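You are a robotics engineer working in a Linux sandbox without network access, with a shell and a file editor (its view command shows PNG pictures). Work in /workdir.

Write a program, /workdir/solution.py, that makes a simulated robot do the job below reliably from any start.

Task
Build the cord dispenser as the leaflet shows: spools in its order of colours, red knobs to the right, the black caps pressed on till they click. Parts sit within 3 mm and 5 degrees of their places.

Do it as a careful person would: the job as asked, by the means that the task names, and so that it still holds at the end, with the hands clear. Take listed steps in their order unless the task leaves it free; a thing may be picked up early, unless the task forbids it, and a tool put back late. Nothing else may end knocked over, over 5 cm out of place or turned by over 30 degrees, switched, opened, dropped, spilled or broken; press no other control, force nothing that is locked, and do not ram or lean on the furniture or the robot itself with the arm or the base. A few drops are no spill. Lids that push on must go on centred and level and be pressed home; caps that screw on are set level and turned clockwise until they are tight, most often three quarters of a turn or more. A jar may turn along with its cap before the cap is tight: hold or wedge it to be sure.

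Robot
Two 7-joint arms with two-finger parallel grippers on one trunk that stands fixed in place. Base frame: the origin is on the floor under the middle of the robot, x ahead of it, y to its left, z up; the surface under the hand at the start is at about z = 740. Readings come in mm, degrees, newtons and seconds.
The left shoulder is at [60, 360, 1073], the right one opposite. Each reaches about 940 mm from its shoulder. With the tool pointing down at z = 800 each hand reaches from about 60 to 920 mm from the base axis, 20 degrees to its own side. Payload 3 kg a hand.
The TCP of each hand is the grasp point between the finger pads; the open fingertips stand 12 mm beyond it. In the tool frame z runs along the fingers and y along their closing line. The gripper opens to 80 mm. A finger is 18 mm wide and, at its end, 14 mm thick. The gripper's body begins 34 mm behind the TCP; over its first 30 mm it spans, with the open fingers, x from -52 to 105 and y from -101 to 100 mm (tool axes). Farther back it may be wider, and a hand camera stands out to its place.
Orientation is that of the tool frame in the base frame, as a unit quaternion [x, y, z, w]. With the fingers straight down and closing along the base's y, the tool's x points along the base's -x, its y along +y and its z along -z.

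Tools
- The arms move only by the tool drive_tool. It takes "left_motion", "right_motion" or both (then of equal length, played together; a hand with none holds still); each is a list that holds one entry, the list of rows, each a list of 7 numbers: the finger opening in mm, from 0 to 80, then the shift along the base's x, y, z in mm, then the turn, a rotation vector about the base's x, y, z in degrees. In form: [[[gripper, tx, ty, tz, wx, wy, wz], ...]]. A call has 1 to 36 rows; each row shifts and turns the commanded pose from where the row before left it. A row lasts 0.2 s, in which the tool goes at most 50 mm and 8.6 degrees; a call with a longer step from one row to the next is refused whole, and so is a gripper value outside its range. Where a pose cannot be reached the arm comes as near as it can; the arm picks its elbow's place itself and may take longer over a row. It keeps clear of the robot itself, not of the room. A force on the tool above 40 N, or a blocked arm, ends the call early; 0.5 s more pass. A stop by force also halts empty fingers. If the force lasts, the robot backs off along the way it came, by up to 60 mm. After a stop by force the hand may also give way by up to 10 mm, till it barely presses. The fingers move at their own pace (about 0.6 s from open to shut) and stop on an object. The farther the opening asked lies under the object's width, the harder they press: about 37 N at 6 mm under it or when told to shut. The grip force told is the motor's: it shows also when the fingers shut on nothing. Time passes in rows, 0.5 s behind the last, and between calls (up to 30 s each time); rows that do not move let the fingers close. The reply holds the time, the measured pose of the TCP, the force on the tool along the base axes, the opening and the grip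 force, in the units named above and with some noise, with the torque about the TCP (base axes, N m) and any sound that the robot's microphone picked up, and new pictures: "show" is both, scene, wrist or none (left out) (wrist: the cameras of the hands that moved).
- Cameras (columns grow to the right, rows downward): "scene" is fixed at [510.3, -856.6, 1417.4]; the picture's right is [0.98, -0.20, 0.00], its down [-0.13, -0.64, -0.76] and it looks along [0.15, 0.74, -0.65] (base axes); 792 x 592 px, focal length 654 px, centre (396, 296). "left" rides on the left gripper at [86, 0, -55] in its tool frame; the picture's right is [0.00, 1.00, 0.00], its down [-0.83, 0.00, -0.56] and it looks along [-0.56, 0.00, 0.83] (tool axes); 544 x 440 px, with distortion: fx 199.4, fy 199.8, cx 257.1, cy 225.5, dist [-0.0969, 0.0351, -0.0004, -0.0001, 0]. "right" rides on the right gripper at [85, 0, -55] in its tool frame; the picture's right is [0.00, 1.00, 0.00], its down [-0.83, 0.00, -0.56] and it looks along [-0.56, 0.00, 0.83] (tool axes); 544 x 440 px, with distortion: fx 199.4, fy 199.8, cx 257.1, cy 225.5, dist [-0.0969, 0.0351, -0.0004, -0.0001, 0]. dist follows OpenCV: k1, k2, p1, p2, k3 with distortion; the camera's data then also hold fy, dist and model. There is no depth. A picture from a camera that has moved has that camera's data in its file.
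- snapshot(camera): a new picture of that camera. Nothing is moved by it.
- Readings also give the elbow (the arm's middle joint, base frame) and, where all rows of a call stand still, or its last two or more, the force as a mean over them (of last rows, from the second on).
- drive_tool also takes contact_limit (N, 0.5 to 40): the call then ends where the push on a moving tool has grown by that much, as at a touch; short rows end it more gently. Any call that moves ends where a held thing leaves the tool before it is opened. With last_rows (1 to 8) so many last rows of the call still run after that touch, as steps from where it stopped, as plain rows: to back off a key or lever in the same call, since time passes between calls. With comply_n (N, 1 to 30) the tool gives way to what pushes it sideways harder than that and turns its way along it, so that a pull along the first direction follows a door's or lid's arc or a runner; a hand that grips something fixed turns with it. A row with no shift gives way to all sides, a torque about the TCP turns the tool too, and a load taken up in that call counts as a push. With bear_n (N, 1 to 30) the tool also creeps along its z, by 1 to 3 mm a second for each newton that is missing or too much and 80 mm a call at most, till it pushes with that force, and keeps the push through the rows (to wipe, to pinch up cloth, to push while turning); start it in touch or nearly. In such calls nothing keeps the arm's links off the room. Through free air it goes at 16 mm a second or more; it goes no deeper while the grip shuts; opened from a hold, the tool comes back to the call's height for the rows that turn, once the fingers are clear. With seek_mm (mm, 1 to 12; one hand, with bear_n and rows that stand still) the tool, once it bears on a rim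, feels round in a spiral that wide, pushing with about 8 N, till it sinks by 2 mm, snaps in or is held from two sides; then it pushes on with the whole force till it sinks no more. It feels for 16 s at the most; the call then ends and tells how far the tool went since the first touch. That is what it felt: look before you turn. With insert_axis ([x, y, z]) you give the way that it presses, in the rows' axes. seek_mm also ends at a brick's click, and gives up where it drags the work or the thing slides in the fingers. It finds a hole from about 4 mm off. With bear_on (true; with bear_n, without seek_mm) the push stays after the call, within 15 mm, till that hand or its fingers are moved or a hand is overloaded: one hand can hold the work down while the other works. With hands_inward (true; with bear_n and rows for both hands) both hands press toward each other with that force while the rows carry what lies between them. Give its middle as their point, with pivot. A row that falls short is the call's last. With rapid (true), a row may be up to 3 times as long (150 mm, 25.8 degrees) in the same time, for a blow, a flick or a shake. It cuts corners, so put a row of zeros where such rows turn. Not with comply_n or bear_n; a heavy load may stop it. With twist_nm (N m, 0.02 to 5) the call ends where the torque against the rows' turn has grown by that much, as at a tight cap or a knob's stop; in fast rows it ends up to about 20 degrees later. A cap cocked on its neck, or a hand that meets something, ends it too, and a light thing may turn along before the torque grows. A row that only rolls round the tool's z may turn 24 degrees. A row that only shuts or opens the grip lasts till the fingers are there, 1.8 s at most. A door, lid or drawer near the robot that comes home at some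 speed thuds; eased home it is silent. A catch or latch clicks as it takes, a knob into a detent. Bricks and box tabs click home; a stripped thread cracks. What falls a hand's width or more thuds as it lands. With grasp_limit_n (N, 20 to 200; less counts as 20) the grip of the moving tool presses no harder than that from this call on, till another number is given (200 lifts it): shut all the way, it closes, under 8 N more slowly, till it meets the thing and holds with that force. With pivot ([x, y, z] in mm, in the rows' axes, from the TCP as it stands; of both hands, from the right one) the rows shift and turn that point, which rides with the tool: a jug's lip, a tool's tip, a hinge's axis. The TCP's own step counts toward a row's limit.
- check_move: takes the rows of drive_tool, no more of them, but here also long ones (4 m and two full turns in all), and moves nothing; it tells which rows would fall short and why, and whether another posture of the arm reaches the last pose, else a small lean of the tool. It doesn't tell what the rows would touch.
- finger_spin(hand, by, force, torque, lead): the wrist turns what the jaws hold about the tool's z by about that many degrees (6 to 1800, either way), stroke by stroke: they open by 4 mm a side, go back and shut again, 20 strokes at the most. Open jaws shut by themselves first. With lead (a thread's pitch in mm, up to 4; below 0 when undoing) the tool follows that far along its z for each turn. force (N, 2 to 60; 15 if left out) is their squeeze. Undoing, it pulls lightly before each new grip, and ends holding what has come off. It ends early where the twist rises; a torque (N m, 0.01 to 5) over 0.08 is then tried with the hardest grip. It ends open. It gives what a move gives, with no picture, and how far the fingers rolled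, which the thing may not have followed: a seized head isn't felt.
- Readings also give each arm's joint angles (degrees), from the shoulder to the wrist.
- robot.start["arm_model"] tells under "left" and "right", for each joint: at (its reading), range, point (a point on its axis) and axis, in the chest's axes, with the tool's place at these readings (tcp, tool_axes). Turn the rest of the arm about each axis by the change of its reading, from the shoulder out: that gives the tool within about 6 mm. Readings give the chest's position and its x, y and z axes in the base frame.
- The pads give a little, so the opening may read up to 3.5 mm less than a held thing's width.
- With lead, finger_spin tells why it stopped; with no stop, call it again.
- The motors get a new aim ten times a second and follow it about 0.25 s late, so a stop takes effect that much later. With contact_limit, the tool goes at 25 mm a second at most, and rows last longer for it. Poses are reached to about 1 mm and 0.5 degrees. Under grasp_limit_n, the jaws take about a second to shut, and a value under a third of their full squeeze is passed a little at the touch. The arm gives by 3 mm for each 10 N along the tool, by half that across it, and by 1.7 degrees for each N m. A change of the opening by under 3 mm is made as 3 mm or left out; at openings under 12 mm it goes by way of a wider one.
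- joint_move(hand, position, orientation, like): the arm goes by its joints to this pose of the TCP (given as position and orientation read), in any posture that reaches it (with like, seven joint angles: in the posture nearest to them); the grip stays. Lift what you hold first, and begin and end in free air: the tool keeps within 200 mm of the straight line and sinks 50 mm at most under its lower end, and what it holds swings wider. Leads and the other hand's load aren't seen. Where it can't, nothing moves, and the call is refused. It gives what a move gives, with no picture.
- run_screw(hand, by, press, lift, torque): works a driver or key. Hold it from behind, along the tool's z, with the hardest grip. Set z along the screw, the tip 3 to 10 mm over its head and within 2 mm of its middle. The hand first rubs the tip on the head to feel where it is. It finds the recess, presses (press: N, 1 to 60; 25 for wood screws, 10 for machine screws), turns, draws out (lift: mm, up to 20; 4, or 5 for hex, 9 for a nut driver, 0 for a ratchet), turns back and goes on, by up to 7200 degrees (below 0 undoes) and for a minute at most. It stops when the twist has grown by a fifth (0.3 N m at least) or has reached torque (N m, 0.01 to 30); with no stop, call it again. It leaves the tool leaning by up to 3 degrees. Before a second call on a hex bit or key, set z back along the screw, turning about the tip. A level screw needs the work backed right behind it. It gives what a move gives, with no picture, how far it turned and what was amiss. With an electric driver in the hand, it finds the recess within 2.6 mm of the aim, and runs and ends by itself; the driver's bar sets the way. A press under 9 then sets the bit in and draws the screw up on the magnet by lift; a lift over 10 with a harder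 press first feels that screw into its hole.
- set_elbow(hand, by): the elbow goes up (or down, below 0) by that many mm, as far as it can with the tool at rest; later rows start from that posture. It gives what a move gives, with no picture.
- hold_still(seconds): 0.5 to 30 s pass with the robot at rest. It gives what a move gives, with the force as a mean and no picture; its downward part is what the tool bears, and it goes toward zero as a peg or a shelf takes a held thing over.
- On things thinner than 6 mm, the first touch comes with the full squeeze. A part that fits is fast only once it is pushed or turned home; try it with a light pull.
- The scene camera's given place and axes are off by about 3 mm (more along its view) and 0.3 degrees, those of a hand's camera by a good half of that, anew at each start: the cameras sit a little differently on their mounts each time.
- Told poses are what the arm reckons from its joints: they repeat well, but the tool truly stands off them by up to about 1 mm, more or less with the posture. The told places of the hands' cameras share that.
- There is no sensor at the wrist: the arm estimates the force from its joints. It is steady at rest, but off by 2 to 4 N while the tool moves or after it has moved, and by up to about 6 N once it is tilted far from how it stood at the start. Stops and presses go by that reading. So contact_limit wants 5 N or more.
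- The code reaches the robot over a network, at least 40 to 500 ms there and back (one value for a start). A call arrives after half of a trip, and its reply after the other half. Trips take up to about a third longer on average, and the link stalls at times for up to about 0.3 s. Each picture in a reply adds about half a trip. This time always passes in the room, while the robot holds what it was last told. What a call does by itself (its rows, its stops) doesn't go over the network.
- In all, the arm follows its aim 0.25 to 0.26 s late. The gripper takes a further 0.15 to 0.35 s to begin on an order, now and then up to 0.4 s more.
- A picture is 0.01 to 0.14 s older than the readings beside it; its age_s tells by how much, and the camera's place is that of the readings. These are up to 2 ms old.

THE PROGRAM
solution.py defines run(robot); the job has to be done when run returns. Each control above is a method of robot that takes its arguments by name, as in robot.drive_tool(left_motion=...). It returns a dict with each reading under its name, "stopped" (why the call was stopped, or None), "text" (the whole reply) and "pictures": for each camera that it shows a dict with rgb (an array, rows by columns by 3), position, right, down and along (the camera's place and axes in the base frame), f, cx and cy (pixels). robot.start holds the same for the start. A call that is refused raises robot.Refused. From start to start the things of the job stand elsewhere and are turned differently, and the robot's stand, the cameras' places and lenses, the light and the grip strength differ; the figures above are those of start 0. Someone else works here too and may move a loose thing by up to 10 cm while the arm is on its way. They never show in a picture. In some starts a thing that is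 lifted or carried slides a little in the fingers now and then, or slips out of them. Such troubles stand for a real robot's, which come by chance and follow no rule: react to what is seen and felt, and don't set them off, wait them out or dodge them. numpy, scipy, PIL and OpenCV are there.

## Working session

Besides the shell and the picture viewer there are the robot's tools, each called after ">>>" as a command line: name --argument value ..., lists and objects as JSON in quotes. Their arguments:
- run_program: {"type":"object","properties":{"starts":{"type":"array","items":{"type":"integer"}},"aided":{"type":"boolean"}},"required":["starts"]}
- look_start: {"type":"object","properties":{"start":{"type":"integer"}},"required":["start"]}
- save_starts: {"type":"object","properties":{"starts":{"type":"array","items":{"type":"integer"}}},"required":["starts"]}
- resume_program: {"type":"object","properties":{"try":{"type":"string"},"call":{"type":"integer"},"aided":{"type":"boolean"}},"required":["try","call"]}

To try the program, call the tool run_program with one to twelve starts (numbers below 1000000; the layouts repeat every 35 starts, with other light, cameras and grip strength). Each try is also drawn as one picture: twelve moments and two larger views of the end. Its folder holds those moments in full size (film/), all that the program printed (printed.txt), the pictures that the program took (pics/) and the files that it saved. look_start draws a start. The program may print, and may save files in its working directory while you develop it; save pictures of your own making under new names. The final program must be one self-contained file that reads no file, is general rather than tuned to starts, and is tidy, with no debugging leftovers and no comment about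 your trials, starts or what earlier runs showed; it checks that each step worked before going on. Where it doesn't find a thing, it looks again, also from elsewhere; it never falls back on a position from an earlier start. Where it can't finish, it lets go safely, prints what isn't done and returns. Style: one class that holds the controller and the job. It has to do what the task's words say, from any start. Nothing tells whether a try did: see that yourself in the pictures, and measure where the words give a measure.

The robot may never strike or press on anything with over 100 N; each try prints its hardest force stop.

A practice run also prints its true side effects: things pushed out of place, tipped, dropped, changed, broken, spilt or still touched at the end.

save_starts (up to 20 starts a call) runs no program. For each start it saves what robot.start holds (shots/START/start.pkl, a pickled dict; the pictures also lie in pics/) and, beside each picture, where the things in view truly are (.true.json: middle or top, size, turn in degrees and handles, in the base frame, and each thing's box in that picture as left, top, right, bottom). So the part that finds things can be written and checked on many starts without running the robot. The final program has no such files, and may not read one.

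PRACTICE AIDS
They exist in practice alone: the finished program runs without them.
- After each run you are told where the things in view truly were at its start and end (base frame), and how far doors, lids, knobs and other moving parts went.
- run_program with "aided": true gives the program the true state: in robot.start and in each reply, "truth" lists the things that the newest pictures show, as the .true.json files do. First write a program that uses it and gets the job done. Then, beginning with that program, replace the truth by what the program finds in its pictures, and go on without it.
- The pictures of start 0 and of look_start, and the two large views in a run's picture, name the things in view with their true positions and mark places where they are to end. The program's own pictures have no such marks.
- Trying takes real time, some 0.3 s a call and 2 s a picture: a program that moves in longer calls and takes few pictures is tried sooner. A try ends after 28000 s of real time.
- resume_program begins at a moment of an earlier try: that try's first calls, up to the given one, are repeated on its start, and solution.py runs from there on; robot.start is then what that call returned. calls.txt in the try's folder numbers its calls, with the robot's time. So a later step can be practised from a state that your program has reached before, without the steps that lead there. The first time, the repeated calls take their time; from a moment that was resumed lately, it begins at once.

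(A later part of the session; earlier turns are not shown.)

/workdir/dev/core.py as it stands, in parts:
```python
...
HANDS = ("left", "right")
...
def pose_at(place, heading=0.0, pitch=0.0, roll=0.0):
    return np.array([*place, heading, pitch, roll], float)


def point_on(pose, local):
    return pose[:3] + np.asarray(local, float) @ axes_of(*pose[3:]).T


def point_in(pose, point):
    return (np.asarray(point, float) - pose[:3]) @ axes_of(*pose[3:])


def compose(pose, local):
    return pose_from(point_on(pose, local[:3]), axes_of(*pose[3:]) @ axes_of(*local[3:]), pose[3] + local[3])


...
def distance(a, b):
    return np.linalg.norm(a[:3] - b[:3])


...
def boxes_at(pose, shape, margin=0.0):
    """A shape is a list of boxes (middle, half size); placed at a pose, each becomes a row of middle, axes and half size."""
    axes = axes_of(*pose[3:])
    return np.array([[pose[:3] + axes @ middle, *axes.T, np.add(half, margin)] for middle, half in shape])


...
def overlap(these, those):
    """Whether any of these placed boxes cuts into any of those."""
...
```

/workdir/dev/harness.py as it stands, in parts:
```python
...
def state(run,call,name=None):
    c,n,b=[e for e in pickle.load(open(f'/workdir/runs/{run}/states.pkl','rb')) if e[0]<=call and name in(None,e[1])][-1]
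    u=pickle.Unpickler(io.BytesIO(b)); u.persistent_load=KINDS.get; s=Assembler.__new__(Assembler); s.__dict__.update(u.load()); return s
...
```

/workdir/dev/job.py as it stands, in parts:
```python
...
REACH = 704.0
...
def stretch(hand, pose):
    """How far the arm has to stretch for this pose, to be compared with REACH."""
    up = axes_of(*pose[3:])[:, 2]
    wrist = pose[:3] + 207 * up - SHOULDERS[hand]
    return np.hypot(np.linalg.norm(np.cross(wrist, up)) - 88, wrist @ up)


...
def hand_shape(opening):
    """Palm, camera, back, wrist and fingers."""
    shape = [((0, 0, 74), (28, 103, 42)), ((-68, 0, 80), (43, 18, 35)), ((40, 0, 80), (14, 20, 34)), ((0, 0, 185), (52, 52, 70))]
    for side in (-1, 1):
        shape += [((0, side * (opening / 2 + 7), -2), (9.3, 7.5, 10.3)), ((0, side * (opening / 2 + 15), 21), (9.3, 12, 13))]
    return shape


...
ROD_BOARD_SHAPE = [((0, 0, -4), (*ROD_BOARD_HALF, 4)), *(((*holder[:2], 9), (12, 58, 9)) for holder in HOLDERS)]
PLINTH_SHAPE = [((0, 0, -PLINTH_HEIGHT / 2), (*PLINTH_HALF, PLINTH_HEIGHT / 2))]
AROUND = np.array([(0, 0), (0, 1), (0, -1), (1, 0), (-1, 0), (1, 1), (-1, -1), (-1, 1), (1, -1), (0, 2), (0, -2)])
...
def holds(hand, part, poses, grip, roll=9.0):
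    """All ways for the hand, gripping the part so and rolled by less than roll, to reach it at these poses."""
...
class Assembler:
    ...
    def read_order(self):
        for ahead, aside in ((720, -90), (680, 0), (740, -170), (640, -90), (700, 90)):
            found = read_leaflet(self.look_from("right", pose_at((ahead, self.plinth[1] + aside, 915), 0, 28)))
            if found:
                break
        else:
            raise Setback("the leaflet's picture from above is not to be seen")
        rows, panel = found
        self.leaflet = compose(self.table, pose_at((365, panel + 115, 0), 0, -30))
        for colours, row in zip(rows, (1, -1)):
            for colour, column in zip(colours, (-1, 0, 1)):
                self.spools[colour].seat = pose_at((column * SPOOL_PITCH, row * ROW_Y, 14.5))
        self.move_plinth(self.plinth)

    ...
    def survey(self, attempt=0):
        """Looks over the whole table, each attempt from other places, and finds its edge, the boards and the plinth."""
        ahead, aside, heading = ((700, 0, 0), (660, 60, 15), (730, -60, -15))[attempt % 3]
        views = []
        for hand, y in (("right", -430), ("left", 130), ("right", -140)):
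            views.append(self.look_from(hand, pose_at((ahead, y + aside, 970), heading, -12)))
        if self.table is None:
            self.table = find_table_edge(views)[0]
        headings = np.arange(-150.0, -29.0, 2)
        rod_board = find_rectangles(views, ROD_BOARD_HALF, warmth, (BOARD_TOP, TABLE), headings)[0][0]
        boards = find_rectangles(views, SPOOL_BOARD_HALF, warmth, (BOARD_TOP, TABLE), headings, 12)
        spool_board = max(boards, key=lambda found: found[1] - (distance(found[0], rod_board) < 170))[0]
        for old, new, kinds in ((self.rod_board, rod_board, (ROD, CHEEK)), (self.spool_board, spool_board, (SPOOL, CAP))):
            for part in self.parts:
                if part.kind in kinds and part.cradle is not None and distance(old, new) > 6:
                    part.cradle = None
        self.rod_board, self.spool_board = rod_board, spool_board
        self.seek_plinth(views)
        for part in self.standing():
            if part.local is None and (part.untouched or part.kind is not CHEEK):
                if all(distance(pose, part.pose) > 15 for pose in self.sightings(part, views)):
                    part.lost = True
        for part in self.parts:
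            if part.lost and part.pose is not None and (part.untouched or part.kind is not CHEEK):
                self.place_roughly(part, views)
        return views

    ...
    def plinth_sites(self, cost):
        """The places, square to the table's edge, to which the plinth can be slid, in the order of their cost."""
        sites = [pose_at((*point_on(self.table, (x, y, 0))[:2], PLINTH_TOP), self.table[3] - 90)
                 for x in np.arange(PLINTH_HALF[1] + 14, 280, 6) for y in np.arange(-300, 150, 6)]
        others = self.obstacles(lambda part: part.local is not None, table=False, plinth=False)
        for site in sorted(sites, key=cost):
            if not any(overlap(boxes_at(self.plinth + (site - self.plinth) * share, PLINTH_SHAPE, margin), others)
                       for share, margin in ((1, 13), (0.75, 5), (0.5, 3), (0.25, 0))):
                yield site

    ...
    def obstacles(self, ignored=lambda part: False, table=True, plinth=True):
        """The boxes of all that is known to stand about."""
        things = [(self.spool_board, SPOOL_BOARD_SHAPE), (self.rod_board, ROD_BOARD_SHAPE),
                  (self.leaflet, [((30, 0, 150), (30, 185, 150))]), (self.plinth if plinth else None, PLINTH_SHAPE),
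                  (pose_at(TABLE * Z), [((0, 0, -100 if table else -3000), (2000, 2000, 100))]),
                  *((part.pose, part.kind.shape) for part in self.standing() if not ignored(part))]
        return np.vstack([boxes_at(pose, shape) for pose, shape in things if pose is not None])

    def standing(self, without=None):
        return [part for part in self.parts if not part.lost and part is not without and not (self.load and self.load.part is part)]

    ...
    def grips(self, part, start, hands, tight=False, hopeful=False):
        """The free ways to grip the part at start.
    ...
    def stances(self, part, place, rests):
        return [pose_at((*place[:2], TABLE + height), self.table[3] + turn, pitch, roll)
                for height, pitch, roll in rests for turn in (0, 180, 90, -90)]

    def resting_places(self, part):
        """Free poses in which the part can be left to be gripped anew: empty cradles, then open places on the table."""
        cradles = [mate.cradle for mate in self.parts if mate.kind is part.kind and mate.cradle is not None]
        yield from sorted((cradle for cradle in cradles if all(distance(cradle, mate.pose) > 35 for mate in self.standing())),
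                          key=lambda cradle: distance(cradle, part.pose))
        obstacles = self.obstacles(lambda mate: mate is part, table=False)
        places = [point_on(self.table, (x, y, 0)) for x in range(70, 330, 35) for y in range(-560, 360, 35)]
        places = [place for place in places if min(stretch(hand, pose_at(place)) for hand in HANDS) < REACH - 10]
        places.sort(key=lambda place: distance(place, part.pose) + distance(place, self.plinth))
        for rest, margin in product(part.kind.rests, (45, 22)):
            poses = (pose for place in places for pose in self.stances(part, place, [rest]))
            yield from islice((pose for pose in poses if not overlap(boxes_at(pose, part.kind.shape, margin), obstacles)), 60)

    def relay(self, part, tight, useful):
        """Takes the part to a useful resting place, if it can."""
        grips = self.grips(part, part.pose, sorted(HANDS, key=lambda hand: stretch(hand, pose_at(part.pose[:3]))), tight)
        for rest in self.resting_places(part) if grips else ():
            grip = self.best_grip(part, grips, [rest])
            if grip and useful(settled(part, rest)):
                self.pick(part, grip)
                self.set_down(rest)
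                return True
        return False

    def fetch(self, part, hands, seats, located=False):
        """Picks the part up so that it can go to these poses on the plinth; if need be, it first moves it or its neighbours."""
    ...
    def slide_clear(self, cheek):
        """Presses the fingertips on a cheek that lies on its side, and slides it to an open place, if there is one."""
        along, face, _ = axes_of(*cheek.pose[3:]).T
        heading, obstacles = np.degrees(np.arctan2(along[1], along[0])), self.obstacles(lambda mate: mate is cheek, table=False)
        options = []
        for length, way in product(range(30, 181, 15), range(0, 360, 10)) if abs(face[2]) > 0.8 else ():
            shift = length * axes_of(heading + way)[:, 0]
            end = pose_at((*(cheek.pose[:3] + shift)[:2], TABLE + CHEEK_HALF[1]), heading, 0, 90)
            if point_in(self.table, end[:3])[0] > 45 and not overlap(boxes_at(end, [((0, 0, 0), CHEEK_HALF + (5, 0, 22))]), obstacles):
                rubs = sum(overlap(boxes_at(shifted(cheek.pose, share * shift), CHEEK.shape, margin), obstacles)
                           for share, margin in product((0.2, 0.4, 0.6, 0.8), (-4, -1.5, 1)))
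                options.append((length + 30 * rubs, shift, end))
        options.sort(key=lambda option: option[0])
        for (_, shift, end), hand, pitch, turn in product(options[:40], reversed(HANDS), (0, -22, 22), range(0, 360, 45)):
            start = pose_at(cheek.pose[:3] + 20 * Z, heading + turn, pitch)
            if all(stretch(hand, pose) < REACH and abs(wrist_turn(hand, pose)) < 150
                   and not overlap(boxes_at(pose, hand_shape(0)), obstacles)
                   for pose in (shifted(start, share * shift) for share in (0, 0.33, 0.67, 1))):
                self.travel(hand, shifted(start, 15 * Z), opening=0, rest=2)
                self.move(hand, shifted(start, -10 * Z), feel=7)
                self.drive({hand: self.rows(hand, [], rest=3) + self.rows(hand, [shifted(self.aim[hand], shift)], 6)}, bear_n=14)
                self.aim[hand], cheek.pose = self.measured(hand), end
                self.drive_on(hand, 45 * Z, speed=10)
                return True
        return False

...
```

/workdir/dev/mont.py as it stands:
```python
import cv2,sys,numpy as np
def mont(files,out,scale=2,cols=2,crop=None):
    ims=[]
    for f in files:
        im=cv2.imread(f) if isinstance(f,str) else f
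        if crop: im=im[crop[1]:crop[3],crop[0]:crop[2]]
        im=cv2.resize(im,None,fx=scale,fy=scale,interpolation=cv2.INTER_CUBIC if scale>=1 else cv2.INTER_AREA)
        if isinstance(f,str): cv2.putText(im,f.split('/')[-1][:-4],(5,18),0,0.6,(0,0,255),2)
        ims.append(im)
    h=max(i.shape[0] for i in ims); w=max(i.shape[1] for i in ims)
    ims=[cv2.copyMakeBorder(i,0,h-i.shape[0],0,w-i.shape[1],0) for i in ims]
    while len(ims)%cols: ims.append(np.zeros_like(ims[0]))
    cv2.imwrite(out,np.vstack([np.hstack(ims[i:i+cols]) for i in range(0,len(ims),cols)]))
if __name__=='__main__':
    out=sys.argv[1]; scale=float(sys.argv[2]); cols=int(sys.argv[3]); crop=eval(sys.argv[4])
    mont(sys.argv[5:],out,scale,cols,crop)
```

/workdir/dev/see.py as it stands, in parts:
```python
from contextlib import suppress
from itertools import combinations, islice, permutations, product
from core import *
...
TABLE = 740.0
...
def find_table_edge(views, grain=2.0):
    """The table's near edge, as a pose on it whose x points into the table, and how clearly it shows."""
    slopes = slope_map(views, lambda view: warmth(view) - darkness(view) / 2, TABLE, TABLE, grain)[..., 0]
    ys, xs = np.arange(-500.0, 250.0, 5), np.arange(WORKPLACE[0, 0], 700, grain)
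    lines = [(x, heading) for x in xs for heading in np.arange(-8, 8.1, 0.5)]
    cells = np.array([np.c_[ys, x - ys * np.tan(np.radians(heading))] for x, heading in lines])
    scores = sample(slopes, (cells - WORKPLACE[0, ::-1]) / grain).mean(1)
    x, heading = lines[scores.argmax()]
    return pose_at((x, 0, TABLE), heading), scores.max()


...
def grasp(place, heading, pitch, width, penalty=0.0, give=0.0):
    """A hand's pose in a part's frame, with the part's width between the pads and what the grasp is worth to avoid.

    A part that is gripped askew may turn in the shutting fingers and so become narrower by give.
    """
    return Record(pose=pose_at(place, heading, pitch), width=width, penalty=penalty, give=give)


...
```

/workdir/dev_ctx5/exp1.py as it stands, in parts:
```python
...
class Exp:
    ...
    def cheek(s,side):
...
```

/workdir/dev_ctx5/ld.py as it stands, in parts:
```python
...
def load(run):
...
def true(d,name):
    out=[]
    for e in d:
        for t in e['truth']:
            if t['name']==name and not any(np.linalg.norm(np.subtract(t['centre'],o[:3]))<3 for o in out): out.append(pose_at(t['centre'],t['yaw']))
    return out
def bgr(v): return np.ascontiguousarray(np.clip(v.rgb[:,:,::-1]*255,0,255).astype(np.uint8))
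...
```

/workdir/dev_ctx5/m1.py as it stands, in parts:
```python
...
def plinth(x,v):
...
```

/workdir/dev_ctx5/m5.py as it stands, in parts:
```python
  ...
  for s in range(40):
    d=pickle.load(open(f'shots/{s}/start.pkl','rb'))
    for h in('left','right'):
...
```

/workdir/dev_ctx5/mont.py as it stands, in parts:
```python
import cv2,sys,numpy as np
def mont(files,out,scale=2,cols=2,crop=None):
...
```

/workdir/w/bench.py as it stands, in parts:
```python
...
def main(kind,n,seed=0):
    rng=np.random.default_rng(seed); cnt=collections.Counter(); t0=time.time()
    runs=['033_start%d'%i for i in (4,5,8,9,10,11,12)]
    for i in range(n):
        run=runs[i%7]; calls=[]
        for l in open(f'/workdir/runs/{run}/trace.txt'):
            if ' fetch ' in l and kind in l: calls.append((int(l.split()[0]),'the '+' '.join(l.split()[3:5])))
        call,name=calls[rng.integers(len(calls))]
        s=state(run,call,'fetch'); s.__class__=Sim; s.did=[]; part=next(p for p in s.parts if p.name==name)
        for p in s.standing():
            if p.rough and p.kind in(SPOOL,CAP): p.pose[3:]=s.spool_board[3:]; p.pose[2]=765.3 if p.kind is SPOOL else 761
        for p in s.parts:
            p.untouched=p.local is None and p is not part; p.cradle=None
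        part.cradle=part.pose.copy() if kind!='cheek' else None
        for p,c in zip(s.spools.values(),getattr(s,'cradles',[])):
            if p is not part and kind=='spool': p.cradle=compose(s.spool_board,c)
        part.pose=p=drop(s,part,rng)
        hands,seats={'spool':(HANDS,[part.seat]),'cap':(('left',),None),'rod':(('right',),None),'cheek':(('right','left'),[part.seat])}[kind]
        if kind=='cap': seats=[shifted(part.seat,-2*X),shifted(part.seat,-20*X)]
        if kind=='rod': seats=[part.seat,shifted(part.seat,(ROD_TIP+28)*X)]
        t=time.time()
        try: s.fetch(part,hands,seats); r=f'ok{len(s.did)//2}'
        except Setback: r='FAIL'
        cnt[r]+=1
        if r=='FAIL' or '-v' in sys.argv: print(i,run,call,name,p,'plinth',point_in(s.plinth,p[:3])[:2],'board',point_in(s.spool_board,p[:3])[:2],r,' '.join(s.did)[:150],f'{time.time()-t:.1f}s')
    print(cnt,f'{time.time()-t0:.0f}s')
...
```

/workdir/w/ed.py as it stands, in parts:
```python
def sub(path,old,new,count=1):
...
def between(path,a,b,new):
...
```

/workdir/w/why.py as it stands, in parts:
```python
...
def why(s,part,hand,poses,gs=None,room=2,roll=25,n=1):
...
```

```bash
cd /workdir; cat dev/ld.py; grep -h "measure_cheek" runs/037*/trace.txt | sed 's/.*\] \([0-9.]*\)\]$/\1/' | sort | uniq -c | awk '{printf "%s:%s ",$2,$1}'; cd w; cat > q.py <<'E'
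import sys; sys.path.insert(0,'/workdir/dev')
from ld import *
E

```

```text
import pickle,sys,glob,time
sys.path.insert(0,'/workdir/dev')
from job import *
from mont import mont
np.set_printoptions(precision=2,suppress=True,linewidth=200)
def load(run):
    d=pickle.load(open(f'/workdir/runs/{run}/data.pkl','rb')); gains={}; mounts={}
    for e in d:
        if e['h'] not in gains: gains[e['h']]=white_balance(e['pic'])
        mounts[e['h']]=e['mount']
    for e in d:
        r=e['read']; h=e['h']
        e['v']=make_view(e['pic'],r[h+'_position'],r[h+'_grip_width'],mounts[h],e.get('gains',gains[h])); e['truth']=r.get('truth') or []
    return d
def true(d,name):
    out=[]
    for e in d:
        for t in e['truth']:
            if t['name']==name and not any(np.linalg.norm(np.subtract(t['centre'],o[:3]))<3 for o in out): out.append(pose_at(t['centre'],t['yaw']))
    return out
def bgr(v): return np.ascontiguousarray(np.clip(v.rgb[:,:,::-1]*255,0,255).astype(np.uint8))
def draw(v,pts,k=3,crop=None,im=None,col=(0,255,0)):
    if im is None: im=cv2.resize(bgr(v),None,fx=k,fy=k,interpolation=cv2.INTER_CUBIC)
    uv=project(v,pts)
    for p in uv: cv2.circle(im,tuple(int(round((c+.5)*k-.5)) for c in p),1,col,-1)
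    if crop:
        c=(uv.mean(0)*k).astype(int); im=cv2.getRectSubPix(im,(crop[0]*k,crop[1]*k),tuple(map(float,c)))
    return im
S18=[f'018_start{s}' for s in (1,2,4,6,7,8,9,10,11,12,13,15)]
0.42:1 0.51:1 0.52:1 0.55:2 0.56:1 0.58:1 0.59:1 0.60:6 0.62:2 0.63:3 0.65:3 0.67:1 0.69:2 0.71:1 0.73:1 0.75:2 0.76:1 0.77:1 0.78:1 0.79:2 0.80:6 0.81:8 0.82:15 0.83:8 0.84:15 0.85:19 0.86:12 0.87:15 0.88:9 0.89:10 0.90:5 0.91:1 0.92:3 
```

```bash
cd /workdir; cat dev/mont.py; cd w; cat > q.py <<'E'
import sys; sys.path.insert(0,'/workdir/dev')
from ld import *
d=load('037_start31')
ims=[bgr(d[i]['v']) for i in (11,12,17,20,21,42)]
cv2.imwrite('o.png',np.vstack([np.hstack(ims[:3]),np.hstack(ims[3:])]))
E
python3 q.py
```

```text
import cv2,sys,numpy as np
def mont(files,out,scale=2,cols=2,crop=None):
    ims=[]
    for f in files:
        im=cv2.imread(f) if isinstance(f,str) else f
        if crop: im=im[crop[1]:crop[3],crop[0]:crop[2]]
        im=cv2.resize(im,None,fx=scale,fy=scale,interpolation=cv2.INTER_CUBIC if scale>=1 else cv2.INTER_AREA)
        if isinstance(f,str): cv2.putText(im,f.split('/')[-1][:-4],(5,18),0,0.6,(0,0,255),2)
        ims.append(im)
    h=max(i.shape[0] for i in ims); w=max(i.shape[1] for i in ims)
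    ims=[cv2.copyMakeBorder(i,0,h-i.shape[0],0,w-i.shape[1],0) for i in ims]
    while len(ims)%cols: ims.append(np.zeros_like(ims[0]))
    cv2.imwrite(out,np.vstack([np.hstack(ims[i:i+cols]) for i in range(0,len(ims),cols)]))
if __name__=='__main__':
    out=sys.argv[1]; scale=float(sys.argv[2]); cols=int(sys.argv[3]); crop=eval(sys.argv[4])
    mont(sys.argv[5:],out,scale,cols,crop)
```

View /workdir/w/o.png

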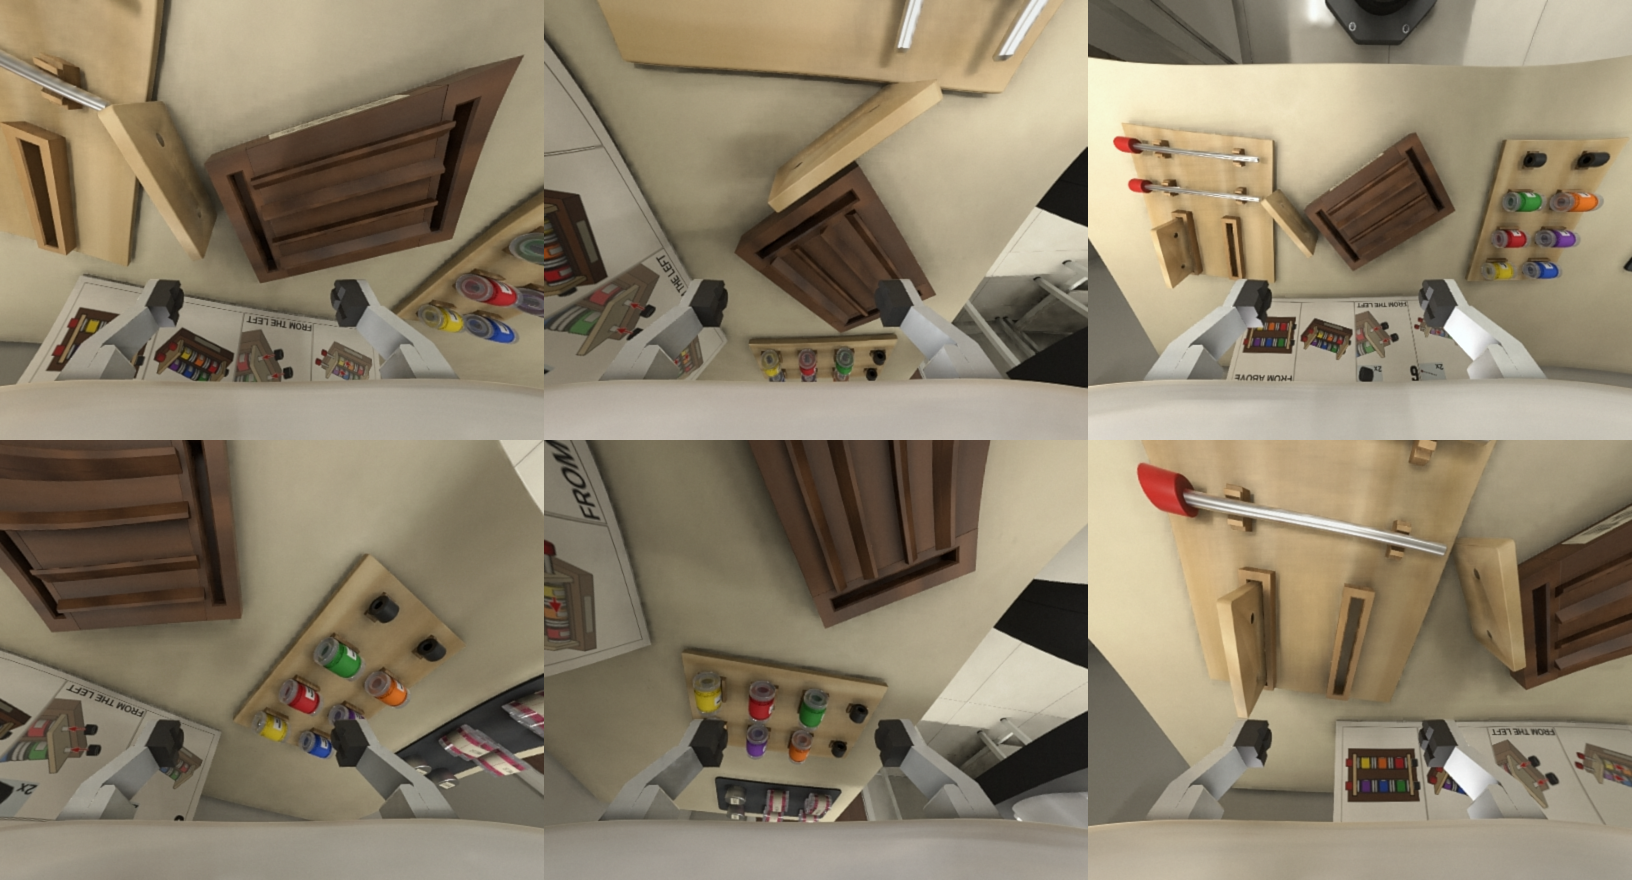

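```bash
cd /workdir/w; grep -A3 "locate left" ../runs/037_start17/trace.txt | grep "true-est" | sed -n '2,9p' | cut -c1-150; cat > q.py <<'E'
from why import *
s=state('037_start17',106,'fetch'); p=s.cheeks[1]; print(s.calls,p.pose,s.plinth,s.rod_board,s.table)
g=s.grips(p,p.pose,HANDS,True)
for x in g: print(x.hand,x.grasp.pose,x.pose,x.cost)
why(s,p,'right',[p.pose],CHEEK.spare_grasps[-7:])
E
python3 q.py
```

```text
60 [ 719.3 -171.   762.     4.2   -0.2   -0.2] [659.5 -58.5 767.9 -90.2   0.    0. ] [ 728. -354.  748.  -82.    0.    0.] [530.   0. 740.   0.   0.   0.]
right [30.  0. 22.  0.  0.  0.] [ 749.3 -168.7  783.9    4.2   -0.2   -0.2] 42.544101843059885
right [-30.   0.  22.   0.   0.   0.] [ 749.3 -168.7  783.9 -175.8    0.2    0.2] 45.23449289585994
right [ 0.  0. 15.  0. 20.  0.] [ 719.4 -170.9  777.  -175.8   20.2    0.2] 65.30703868890595
right [ 0.  0. 29.  0.  0.  0.] [ 719.5 -170.9  791.     4.2   -0.2   -0.2] 87.56371918409079
 grasp [0. 0. 0. 0.] 0 ways
 grasp [  0.   0. -20.   0.] 0 ways
 grasp [ 0.  0. 20.  0.] 0 ways
 grasp [32.  0.  0.  0.] 0 ways
 grasp [-32.   0.   0.   0.] 0 ways
 grasp [ 32.   0. -36.   0.] 0 ways
 grasp [ 32.   0. -48.   0.] 0 ways
```

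```bash
cd /workdir/w; grep -B1 "make_room left" ../runs/037_start17/trace.txt | grep "true-est" | sed -n '1,9p' | cut -c1-150; cat > q.py <<'E'
from why import *
s=state('037_start17',112,'fetch'); p=s.cheeks[1]; print(s.calls,p.pose,s.plinth,s.rod_board,s.table)
g=s.grips(p,p.pose,HANDS,True)
for x in g: print(x.hand,x.grasp.pose,x.pose,x.cost)
why(s,p,'right',[p.pose],CHEEK.spare_grasps[-7:])
E
python3 q.py
```

```text
  64  166.8    =  [ 755.3 -255.9  753.8 -176.8    0.   -90. ] true-est [ 0.4 -1.2  1.1] yaw -58.0 tilt 90
  70  189.0    =  [ 797.5 -176.8  742.8 -175.4    0.   -90. ] true-est [ 0.5 -1.2  0.1] yaw -90.0 tilt 90
  76  211.5    =  [ 830.6 -179.8  743.1 -175.5    0.   -90. ] true-est [-0.3 -0.9  0.3] yaw -59.0 tilt 90
  82  233.8    =  [ 807.9 -180.3  743.   -13.6  161.7   90. ] true-est [-0.1  1.  -0.7] yaw 97.0 tilt 90
  88  255.1    =  [ 836.1 -167.9  742.9  -15.   160.2   90. ] true-est [ 0.1  1.1 -0.1] yaw -15.0 tilt 90
  94  276.1    =  [ 811.3 -169.2  742.9  -19.5  155.6   90. ] true-est [0.2 1.1 0.2] yaw 85.0 tilt 90
 100  296.4    =  [ 782.7 -176.   743.1 -175.     0.   -90. ] true-est [-0.3 -0.9 -0. ] yaw -85.0 tilt 90
 110  325.0    =  [ 812.8 -178.1  742.9   -3.8  171.4   90. ] true-est [-0.2  1.1  0.1] yaw -155.0 tilt 90
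 116  345.2    =  [ 783.8 -179.7  743.1  -22.2  152.8   90. ] true-est [-0.2  0.9 -0.3] yaw 119.0 tilt 90
108 [ 812.6 -178.7  744.5 -175.     0.    90. ] [659.4 -58.4 767.7 -90.2   0.    0. ] [ 728. -354.  748.  -82.    0.    0.] [530.   0. 740.   0.   0.   0.]
right [  0.    8.5   0.    0.    0.  -90. ] [ 812.6 -178.7  753.     5.     0.     0. ] 22.14210223178803
right [-32.    8.5   0.    0.    0.  -90. ] [ 780.7 -181.4  753.     5.     0.     0. ] 22.15679132833368
right [ 32.    8.5   0.    0.    0.  -90. ] [ 780.7 -181.4  753.  -175.     0.     0. ] 25.043208671666328
right [  0.   10.9   0.   20.    0.  -90. ] [ 812.6 -178.7  755.4    5.    20.     0. ] 32.299013574624226
right [  0.   10.9   0.  -20.    0.  -90. ] [ 812.6 -178.7  755.4 -175.   -20.    -0. ] 34.900986425375784
 grasp [0. 0. 0. 0.] 2 ways [-175.    0.    0.] set()
 grasp [  0.   0. -20.   0.] 1 ways [-175.  -20.   -0.] set()
 grasp [ 0.  0. 20.  0.] 1 ways [ 5. 20.  0.] set()
 grasp [32.  0.  0.  0.] 1 ways [-175.    0.    0.] set()
 grasp [-32.   0.   0.   0.] 1 ways [5. 0. 0.] set()
 grasp [ 32.   0. -36.   0.] 1 ways [-175.  -36.   -0.] {('palm', 'red spool')}
 grasp [ 32.   0. -48.   0.] 1 ways [-175.  -48.   -0.] {('palm', 'right cheek'), ('palm', 'red spool')}
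```

```bash
cd /workdir/w; cat > q.py <<'E'
from why import *
s=state('037_start17',112,'fetch'); p=s.cheeks[1]
for q in s.parts: print(q.name,q.pose,q.lost,q.rough)
print(s.spool_board)
E
python3 q.py; python3 - <<'E'
import pickle
d=pickle.load(open('/workdir/runs/037_start17/data.pkl','rb'))
seen={}
for e in d[:4]:
    for t in e['read']['truth']: seen[(t['name'],tuple(t['centre']))]=t.get('size')
for k,v in seen.items(): print(k,v)
E
```

```text
the right cheek [ 659.1 -131.9  781.4   -0.2    0.     0. ] False False
the left cheek [ 812.6 -178.7  744.5 -175.     0.    90. ] False False
the red spool [765.8 124.4 765.3  86.3   0.    0. ] False True
the orange spool [707.  207.1 765.3  85.7   0.    0. ] False True
the yellow spool [819.5 121.9 765.3  -3.1   0.    0. ] False True
the green spool [703.7 127.7 765.3  87.9   0.    0. ] False True
the blue spool [830.5 200.7 765.3  86.9   0.    0. ] False True
the purple spool [768.9 204.  765.3  84.8   0.    0. ] False True
the first rod [ 645.7 -454.1  766.6   98.8    0.     0. ] False True
the second rod [ 700.5 -445.9  766.6   98.7    0.     0. ] False True
the first cap [643.7 130.8 764.6  89.5   0.    0. ] False True
the second cap [647.3 208.8 763.9   0.4  90.    0. ] False True
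[742. 166. 748. -92.   0.   0.]
('dispenser plinth', (711.0, -98.0, 757.0)) [184.0, 128.0, 35.0]
('dispenser cheek', (775.0, -307.0, 781.0)) [9.0, 100.0, 61.0]
('dispenser cheek', (788.0, -386.0, 781.0)) [9.0, 100.0, 61.0]
('cherry cord spool', (765.0, 125.0, 765.0)) [29.0, 29.0, 44.0]
('tangerine cord spool', (707.0, 208.0, 765.0)) [29.0, 29.0, 44.0]
('canary cord spool', (827.0, 122.0, 765.0)) [29.0, 29.0, 44.0]
('fern cord spool', (703.0, 128.0, 765.0)) [29.0, 29.0, 44.0]
('cobalt cord spool', (831.0, 202.0, 765.0)) [29.0, 29.0, 44.0]
('iris cord spool', (769.0, 205.0, 765.0)) [29.0, 29.0, 44.0]
('spool rod', (633.0, -370.0, 767.0)) [20.0, 20.0, 188.0]
('spool rod', (687.0, -362.0, 767.0)) [20.0, 20.0, 188.0]
('rod cap', (647.0, 211.0, 761.0)) [20.0, 20.0, 18.0]
('rod cap', (643.0, 131.0, 761.0)) [20.0, 20.0, 18.0]
('rod board', (727.0, -354.0, 753.0)) [210.0, 244.0, 27.0]
('spool board', (741.0, 167.0, 749.0)) [164.0, 244.0, 18.0]
('spool pack', (622.0, 425.0, 759.0)) [58.0, 44.0, 29.0]
('spool pack', (710.0, 425.0, 759.0)) [58.0, 44.0, 29.0]
('leaflet', (1016.0, -71.0, 873.0)) [420.0, 193.0, 265.0]
```

```bash
cd /workdir/w; cat > q.py <<'E'
import sys,glob,json; sys.path.insert(0,'/workdir/dev')
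from ld import *
import collections
rng=collections.defaultdict(list)
for f in sorted(glob.glob('/workdir/shots/*/pics/*scene*.true.json')):
    t=json.load(open(f)); t=t if isinstance(t,list) else t.get('things',t)
    b=[x for x in t if x['name']=='spool board']; r=[x for x in t if x['name']=='rod board']
    if not b: continue
    for x in t: rng[x['name']].append(np.r_[np.subtract(x['centre'],b[0]['centre'])[:2],x['centre'][:2]])
for k,v in rng.items(): v=np.array(v); print(k,len(v),v.min(0),v.max(0))
fs=sorted(glob.glob('/workdir/shots/*/pics/*scene*.png')); print(len(fs))
mont([fs[i] for i in (0,5,11,17,23,30)],'o.png',0.65,3)
E
python3 q.py
```

```text
dispenser plinth 36 [ -38. -277.  702. -216.] [   9. -230.  798.  -62.]
dispenser cheek 72 [  23. -585.  763. -565.] [  60. -456.  848. -307.]
cherry cord spool 36 [ 24. -42. 765. -20.] [ 27. -40. 817. 130.]
tangerine cord spool 36 [-35.  40. 705.  60.] [-34.  41. 755. 210.]
canary cord spool 36 [ 86. -45. 827. -20.] [ 89. -40. 879. 130.]
fern cord spool 36 [-38. -40. 703. -20.] [-35. -39. 755. 130.]
cobalt cord spool 36 [ 89.  35. 829.  60.] [ 90.  40. 879. 210.]
iris cord spool 36 [ 27.  38. 767.  60.] [ 28.  40. 817. 210.]
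spool rod 72 [-114. -553.  628. -509.] [ -39. -501.  750. -342.]
rod cap 72 [-98. -40. 643. -20.] [-94.  44. 694. 211.]
spool board 36 [  0.   0. 740.  20.] [  0.   0. 790. 170.]
rod board 17 [ -21. -537.  726. -415.] [   1. -519.  791. -354.]
spool pack 50 [-119.  255.  622.  275.] [-30. 258. 760. 425.]
calculator 4 [-390. -750.  400. -630.] [-390. -750.  400. -580.]
40
```

View /workdir/w/o.png

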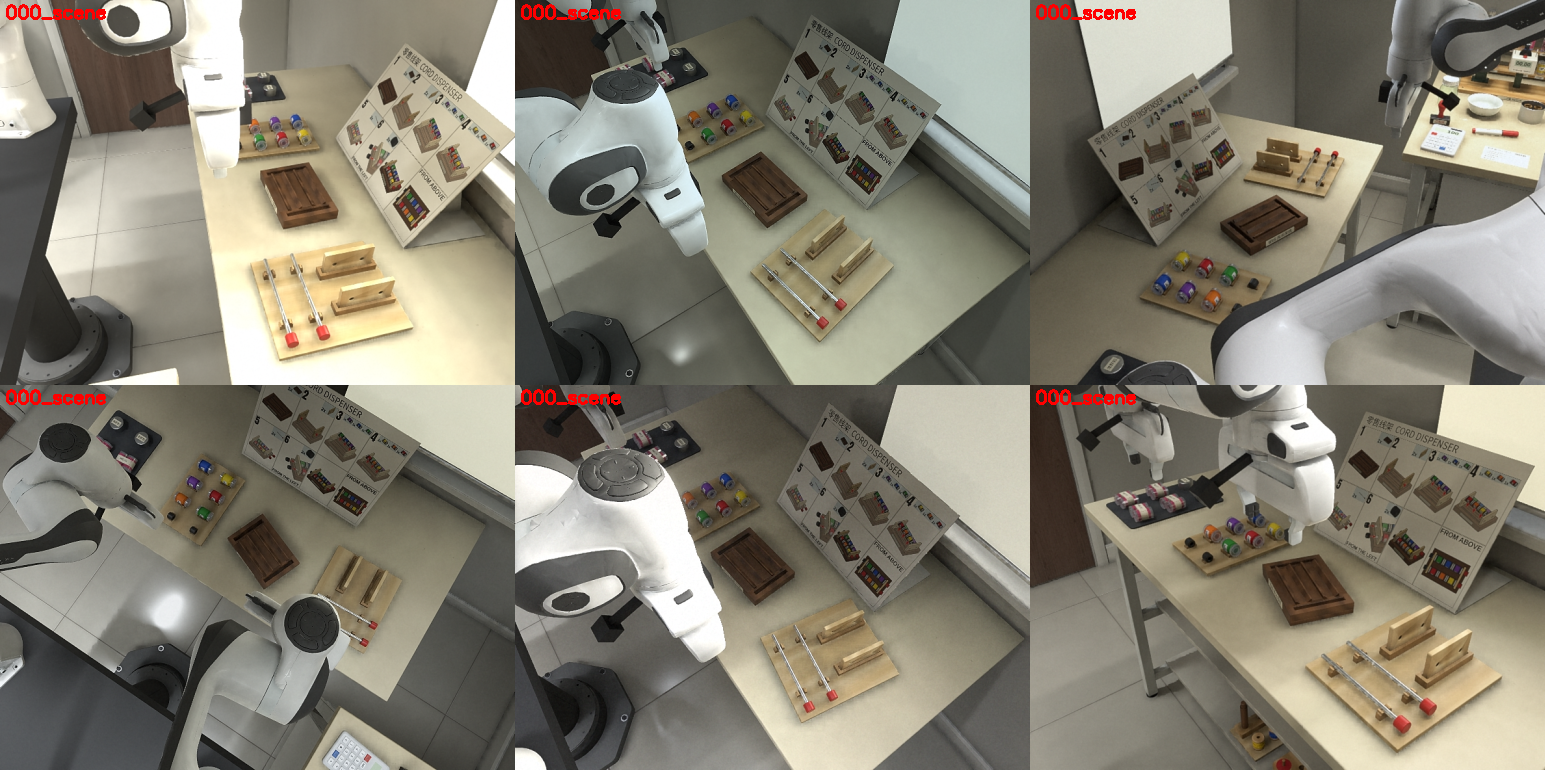

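```bash
cd /workdir/w; cat > q.py <<'E'
import sys,glob,json; sys.path.insert(0,'/workdir/dev')
from ld import *
ims=[]
fs=sorted(glob.glob('/workdir/shots/*/start.pkl'))
for f in [fs[i] for i in (5,17,23,30,8,2)]:
    st=pickle.load(open(f,'rb')); p=st['pictures']['scene']
    t=json.load(open(glob.glob(f.replace('start.pkl','pics/*scene*.true.json'))[0])); t=t if isinstance(t,list) else t.get('things',t)
    b=[x for x in t if x['name']=='spool board'][0]['centre']
    xs,ys=np.arange(450,-300,-2.)+b[0]-100,np.arange(500,-950,-2.)+b[1]
    P=np.stack([*np.meshgrid(xs,ys,indexing='ij'),np.full((len(xs),len(ys)),740.)],-1)-p['position']
    z=P@p['along']; uv=np.stack([P@p['right']/z*p['f']+p['cx'],P@p['down']/z*p['f']+p['cy']],-1).astype(np.float32)
    im=cv2.remap(np.asarray(p['rgb'])[:,:,::-1].copy(),uv[...,0],uv[...,1],1)
    for y in range(400,-1000,-100): cv2.line(im,((500-y)//2,0),((500-y)//2,400),(0,0,255),1); cv2.putText(im,str(y),((500-y)//2-15,12),0,0.4,(255,255,0),1)
    ims.append(im[60:330])
mont(ims,'o.png',1,2)
E
python3 q.py
```

```text
Traceback (most recent call last):
  File "/workdir/w/q.py", line 8, in <module>
    b=[x for x in t if x['name']=='spool board'][0]['centre']
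      ~~~~~~~~~~~~~~~~~~~~~~~~~~~~~~~~~~~~~~~~~~^^^
IndexError: list index out of range
```

View /workdir/w/o.png

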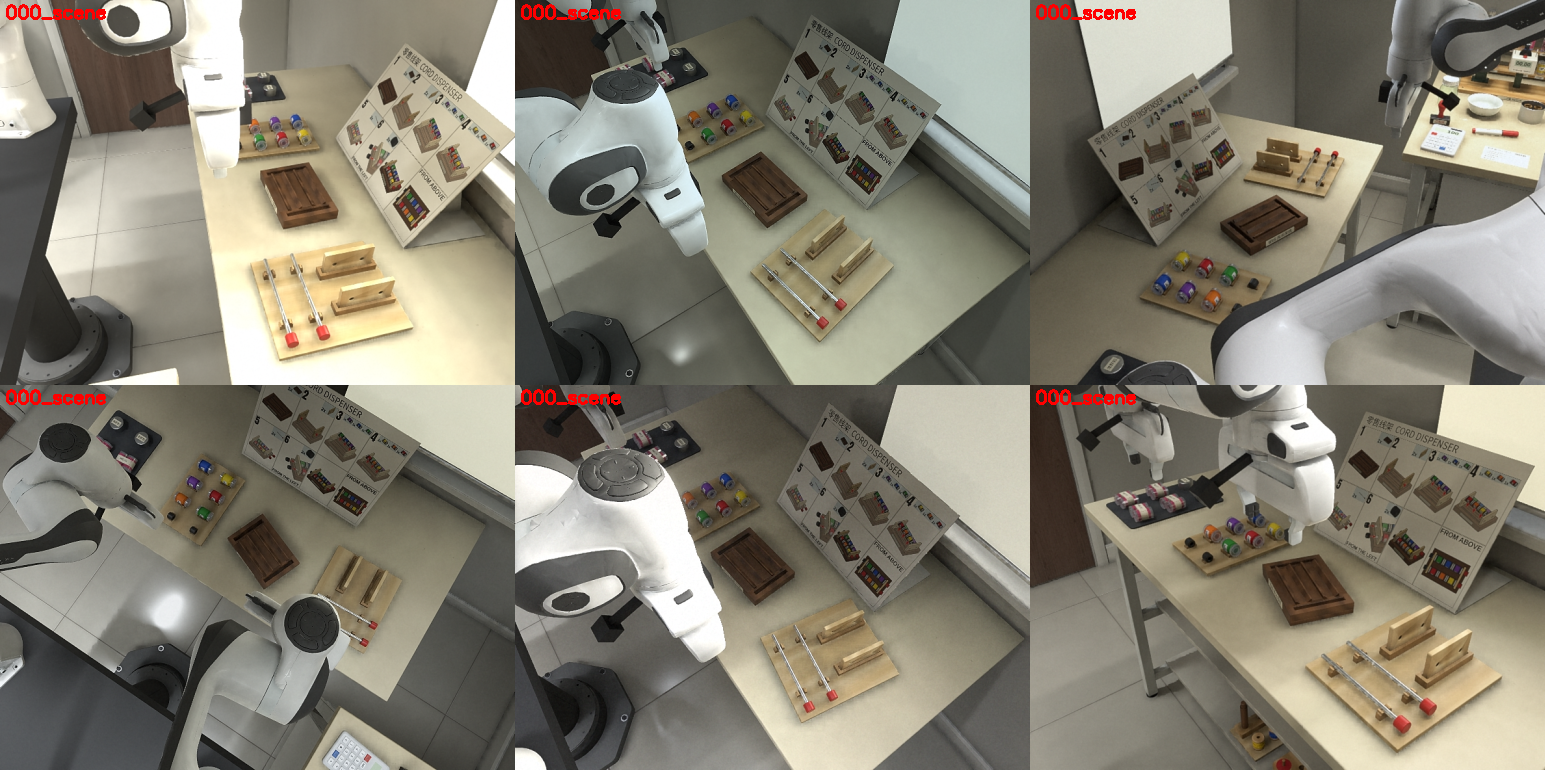

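```bash
cd /workdir/w; sed -i "s/for f in \[fs\[i\] for i in (5,17,23,30,8,2)\]:/for f in [fs[i] for i in (5,17,23,30,8,2,3,9)]:/; s/    b=\[x for x in t if x\['name'\]=='spool board'\]\[0\]\['centre'\]/    b=[x['centre'] for x in t if x['name']=='spool board']\n    if not b: continue\n    b=b[0]/; s/mont(ims,/mont(ims[:4],/" q.py; python3 q.py
```

```text
(no output)
```

View /workdir/w/o.png

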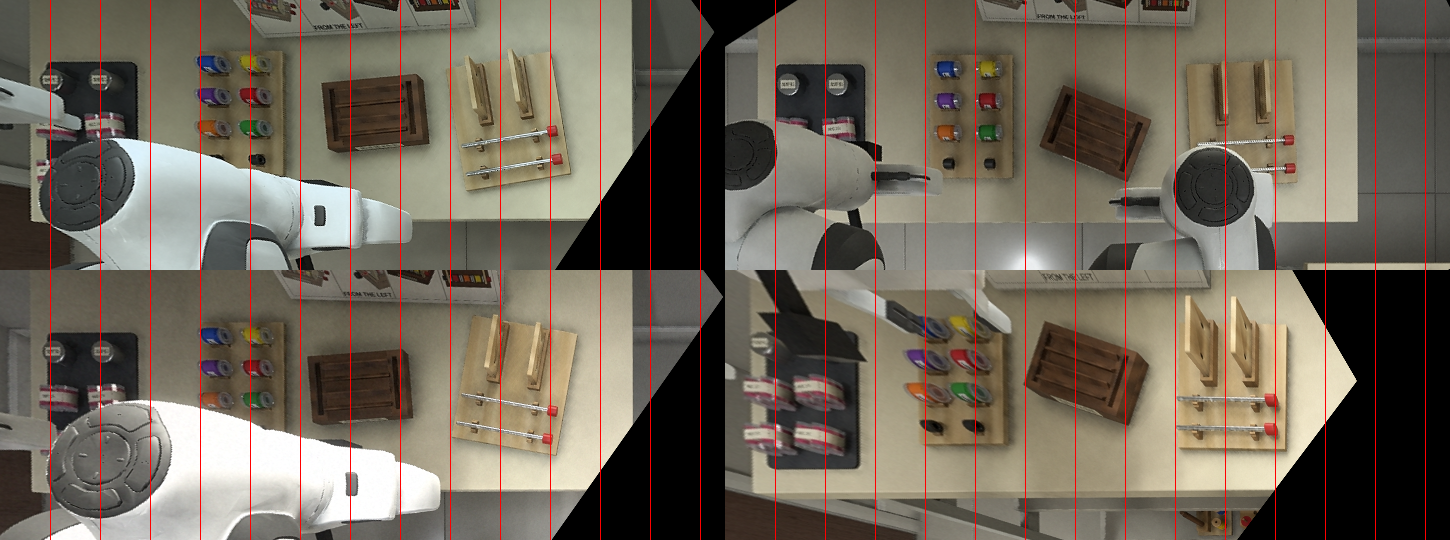

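```bash
cd /workdir/w; cat > e1.py <<'E'
from ed import *
sub('job.py','''PLINTH_SHAPE = [''','''VERGES = [((200, 680, 0), (400, 200, 40)), ((200, -695, -20), (400, 200, 20))]
PLINTH_SHAPE = [''')
sub('job.py','''        if self.table is None:
            self.table = find_table_edge(views)[0]
        headings''','''        headings''')
sub('job.py','''        for old, new, kinds in ((self.rod_board''','''        if self.table is None:
            edge = find_table_edge(views)
            self.table = compose(edge, pose_at(point_in(edge, (rod_board + spool_board)[:3] / 2) * Y))
        for old, new, kinds in ((self.rod_board''')
sub('see.py','''    """The table's near edge, as a pose on it whose x points into the table, and how clearly it shows."""''','''    """The table's near edge, as a pose on it whose x points into the table."""''')
sub('see.py','''    return pose_at((x, 0, TABLE), heading), scores.max()''','''    return pose_at((x, 0, TABLE), heading)''')
sub('job.py','''        self.leaflet = compose(self.table, pose_at((365, panel + 115, 0), 0, -30))''','''        self.leaflet = compose(self.table, pose_at((365, panel + 115 - self.table[1], 0), 0, -30))''')
sub('job.py','''for y in np.arange(-300, 150, 6)]''','''for y in np.arange(-180, 180, 6)]''')
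sub('job.py','''(self.plinth if plinth else None, PLINTH_SHAPE),
''','''(self.plinth if plinth else None, PLINTH_SHAPE),
                  (self.table, VERGES),
''')
between('job.py','''        places = [point_on(self.table, (x, y, 0)) for x in range(70''','''    def relay(''','''        places = [point_on(self.table, (x, y, 0)) for x in range(70, 330, 20) for y in range(-450, 451, 12)]
        places = [place for place in places if min(stretch(hand, pose_at(place)) for hand in HANDS) < REACH - 10]
        places.sort(key=lambda place: distance(place, part.pose) + distance(place, self.plinth))
        for rest, margin in product(part.kind.rests, (45, 22)):
            offered = []
            for pose in (pose for place in places for pose in self.stances(part, place, [rest])):
                if not (any(old[3] == pose[3] and distance(old, pose) < 55 for old in offered)
                        or overlap(boxes_at(pose, part.kind.shape, margin), obstacles)):
                    offered.append(pose)
                    yield pose

''')
sub('see.py','combinations, islice, permutations','combinations, permutations')
between('job.py','''        options.sort(key=lambda option: option[0])
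''','''            start = pose_at(cheek.pose[:3] + 20 * Z''','''        options.sort(key=lambda option: option[0])
        useful = (option for option in options if self.grips(cheek, option[2], HANDS, tight=True))
        for (_, shift, end), hand, pitch, turn in product(islice(useful, 30), reversed(HANDS), (0, -22, 22, -35, 35), range(0, 360, 45)):
''')
sub('see.py','combinations, permutations','combinations, islice, permutations')
E
python3 e1.py; cat > why.py <<'E'
import sys; sys.path.insert(0,'/workdir/dev')
from harness import *
def old(s):
    s.table=compose(s.table,pose_at(point_in(s.table,(s.rod_board+s.spool_board)[:3]/2)*Y)); return s
def why(s,part,hand,poses,gs=None,room=2,roll=25,n=1):
    names=['spoolboard','rodboard','holder','holder','leaflet','plinth','mat','verge','table']+[p.name[4:] for p in s.standing() if p is not part for _ in p.kind.shape]
    ob=s.obstacles(lambda m:m is part); assert len(ob)==len(names)
    for g in gs or part.kind.grasps+part.kind.spare_grasps:
        ways=list(holds(hand,part,poses,g.pose,roll)); res=[]
        for way in ways:
            hits={(['palm','cam','back','wrist','f','fu','f','fu'][i],n) for h in way for i,b in enumerate(boxes_at(h,hand_shape(g.width+room))) for n,o in zip(names,ob) if overlap(b[None],o[None])}
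            res.append((len(hits),abs(way[0][4])+abs(way[0][5]),way[0],hits))
        res.sort(key=lambda r:r[:2])
        print(' grasp',g.pose[[0,2,3,4]],len(ways),'ways',*(f'{r[2][3:]} {r[3]}' for r in res[:n]))
E
sed -i "s/s=state(run,call,'fetch'); s.__class__=Sim;/s=state(run,call,'fetch'); s.table=compose(s.table,pose_at(point_in(s.table,(s.rod_board+s.spool_board)[:3]\/2)*Y)); s.__class__=Sim;/" bench.py
cat > q.py <<'E'
from why import *
from bench import Sim
import time
for run,call,k,pose in (('037_start17',112,1,None),('037_start21',80,0,None),('037_start22',102,1,None),('037_start21',22,0,[777.4,-303.4,755.5,-0.8,0,90]),('037_start17',62,1,[755.3,-255.9,753.8,-176.8,0,-90])):
    s=old(state(run,call,'fetch')); p=s.cheeks[k]; s.__class__=Sim; s.did=[]
    if pose: p.pose=np.array(pose,float); p.lost=False
    print(run,s.calls,p.pose,s.plinth[:4]); t=time.time()
    try: s.fetch(p,('right','left'),[p.seat])
    except Setback as e: print('FAIL',e)
    print(' '.join(s.did),f'{time.time()-t:.0f}s')
E
python3 q.py
```

```text
037_start17 108 [ 812.6 -178.7  744.5 -175.     0.    90. ] [659.4 -58.4 767.7 -90.2]
lef:r[-32   0   0   0] >[ 780 -148  744   90    0   90] lef:r[ 32   0 -36   0] >[ 800 -148  790    0   90    0] lef:r[-28  14   0  45] 4s
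037_start21 78 [ 814.3 -213.4  744.5   -5.6    0.    90. ] [ 703.6 -132.8  768.1 -120.8]
FAIL no way to grip the right cheek
drag [17 24] drag [-17 -24] drag [17 24] drag [-17 -24] drag [17 24] drag [-17 -24] drag [17 24] 31s
037_start22 99 [ 863.9  -76.   743.6 -144.2    0.   -90. ] [661.  -17.3 768.3 -90.8]
drag [-24 -17] lef:r[ 0  0 20  0] >[ 790 -121  744   90    0   90] lef:r[ 32   0 -48   0] >[ 790 -121  790   90   90    0] lef:r[ 28  14   0 -45] 4s
037_start21 22 [ 777.4 -303.4  755.5   -0.8    0.    90. ] [ 703.5 -132.7  768.2 -120.8]
FAIL no way to grip the right cheek
drag [26 70] drag [29  0] drag [ 0 29] drag [-23 -18] drag [26 14] drag [ 0 29] drag [-15 -25] 26s
037_start17 60 [ 755.3 -255.9  753.8 -176.8    0.   -90. ] [659.5 -58.5 767.9 -90.2]
drag [40 80] lef:r[-32   0   0   0] >[ 780 -160  744   90    0   90] lef:r[ 32   0 -36   0] >[ 800 -148  790    0   90    0] lef:r[-28  14   0  45] 5s
```

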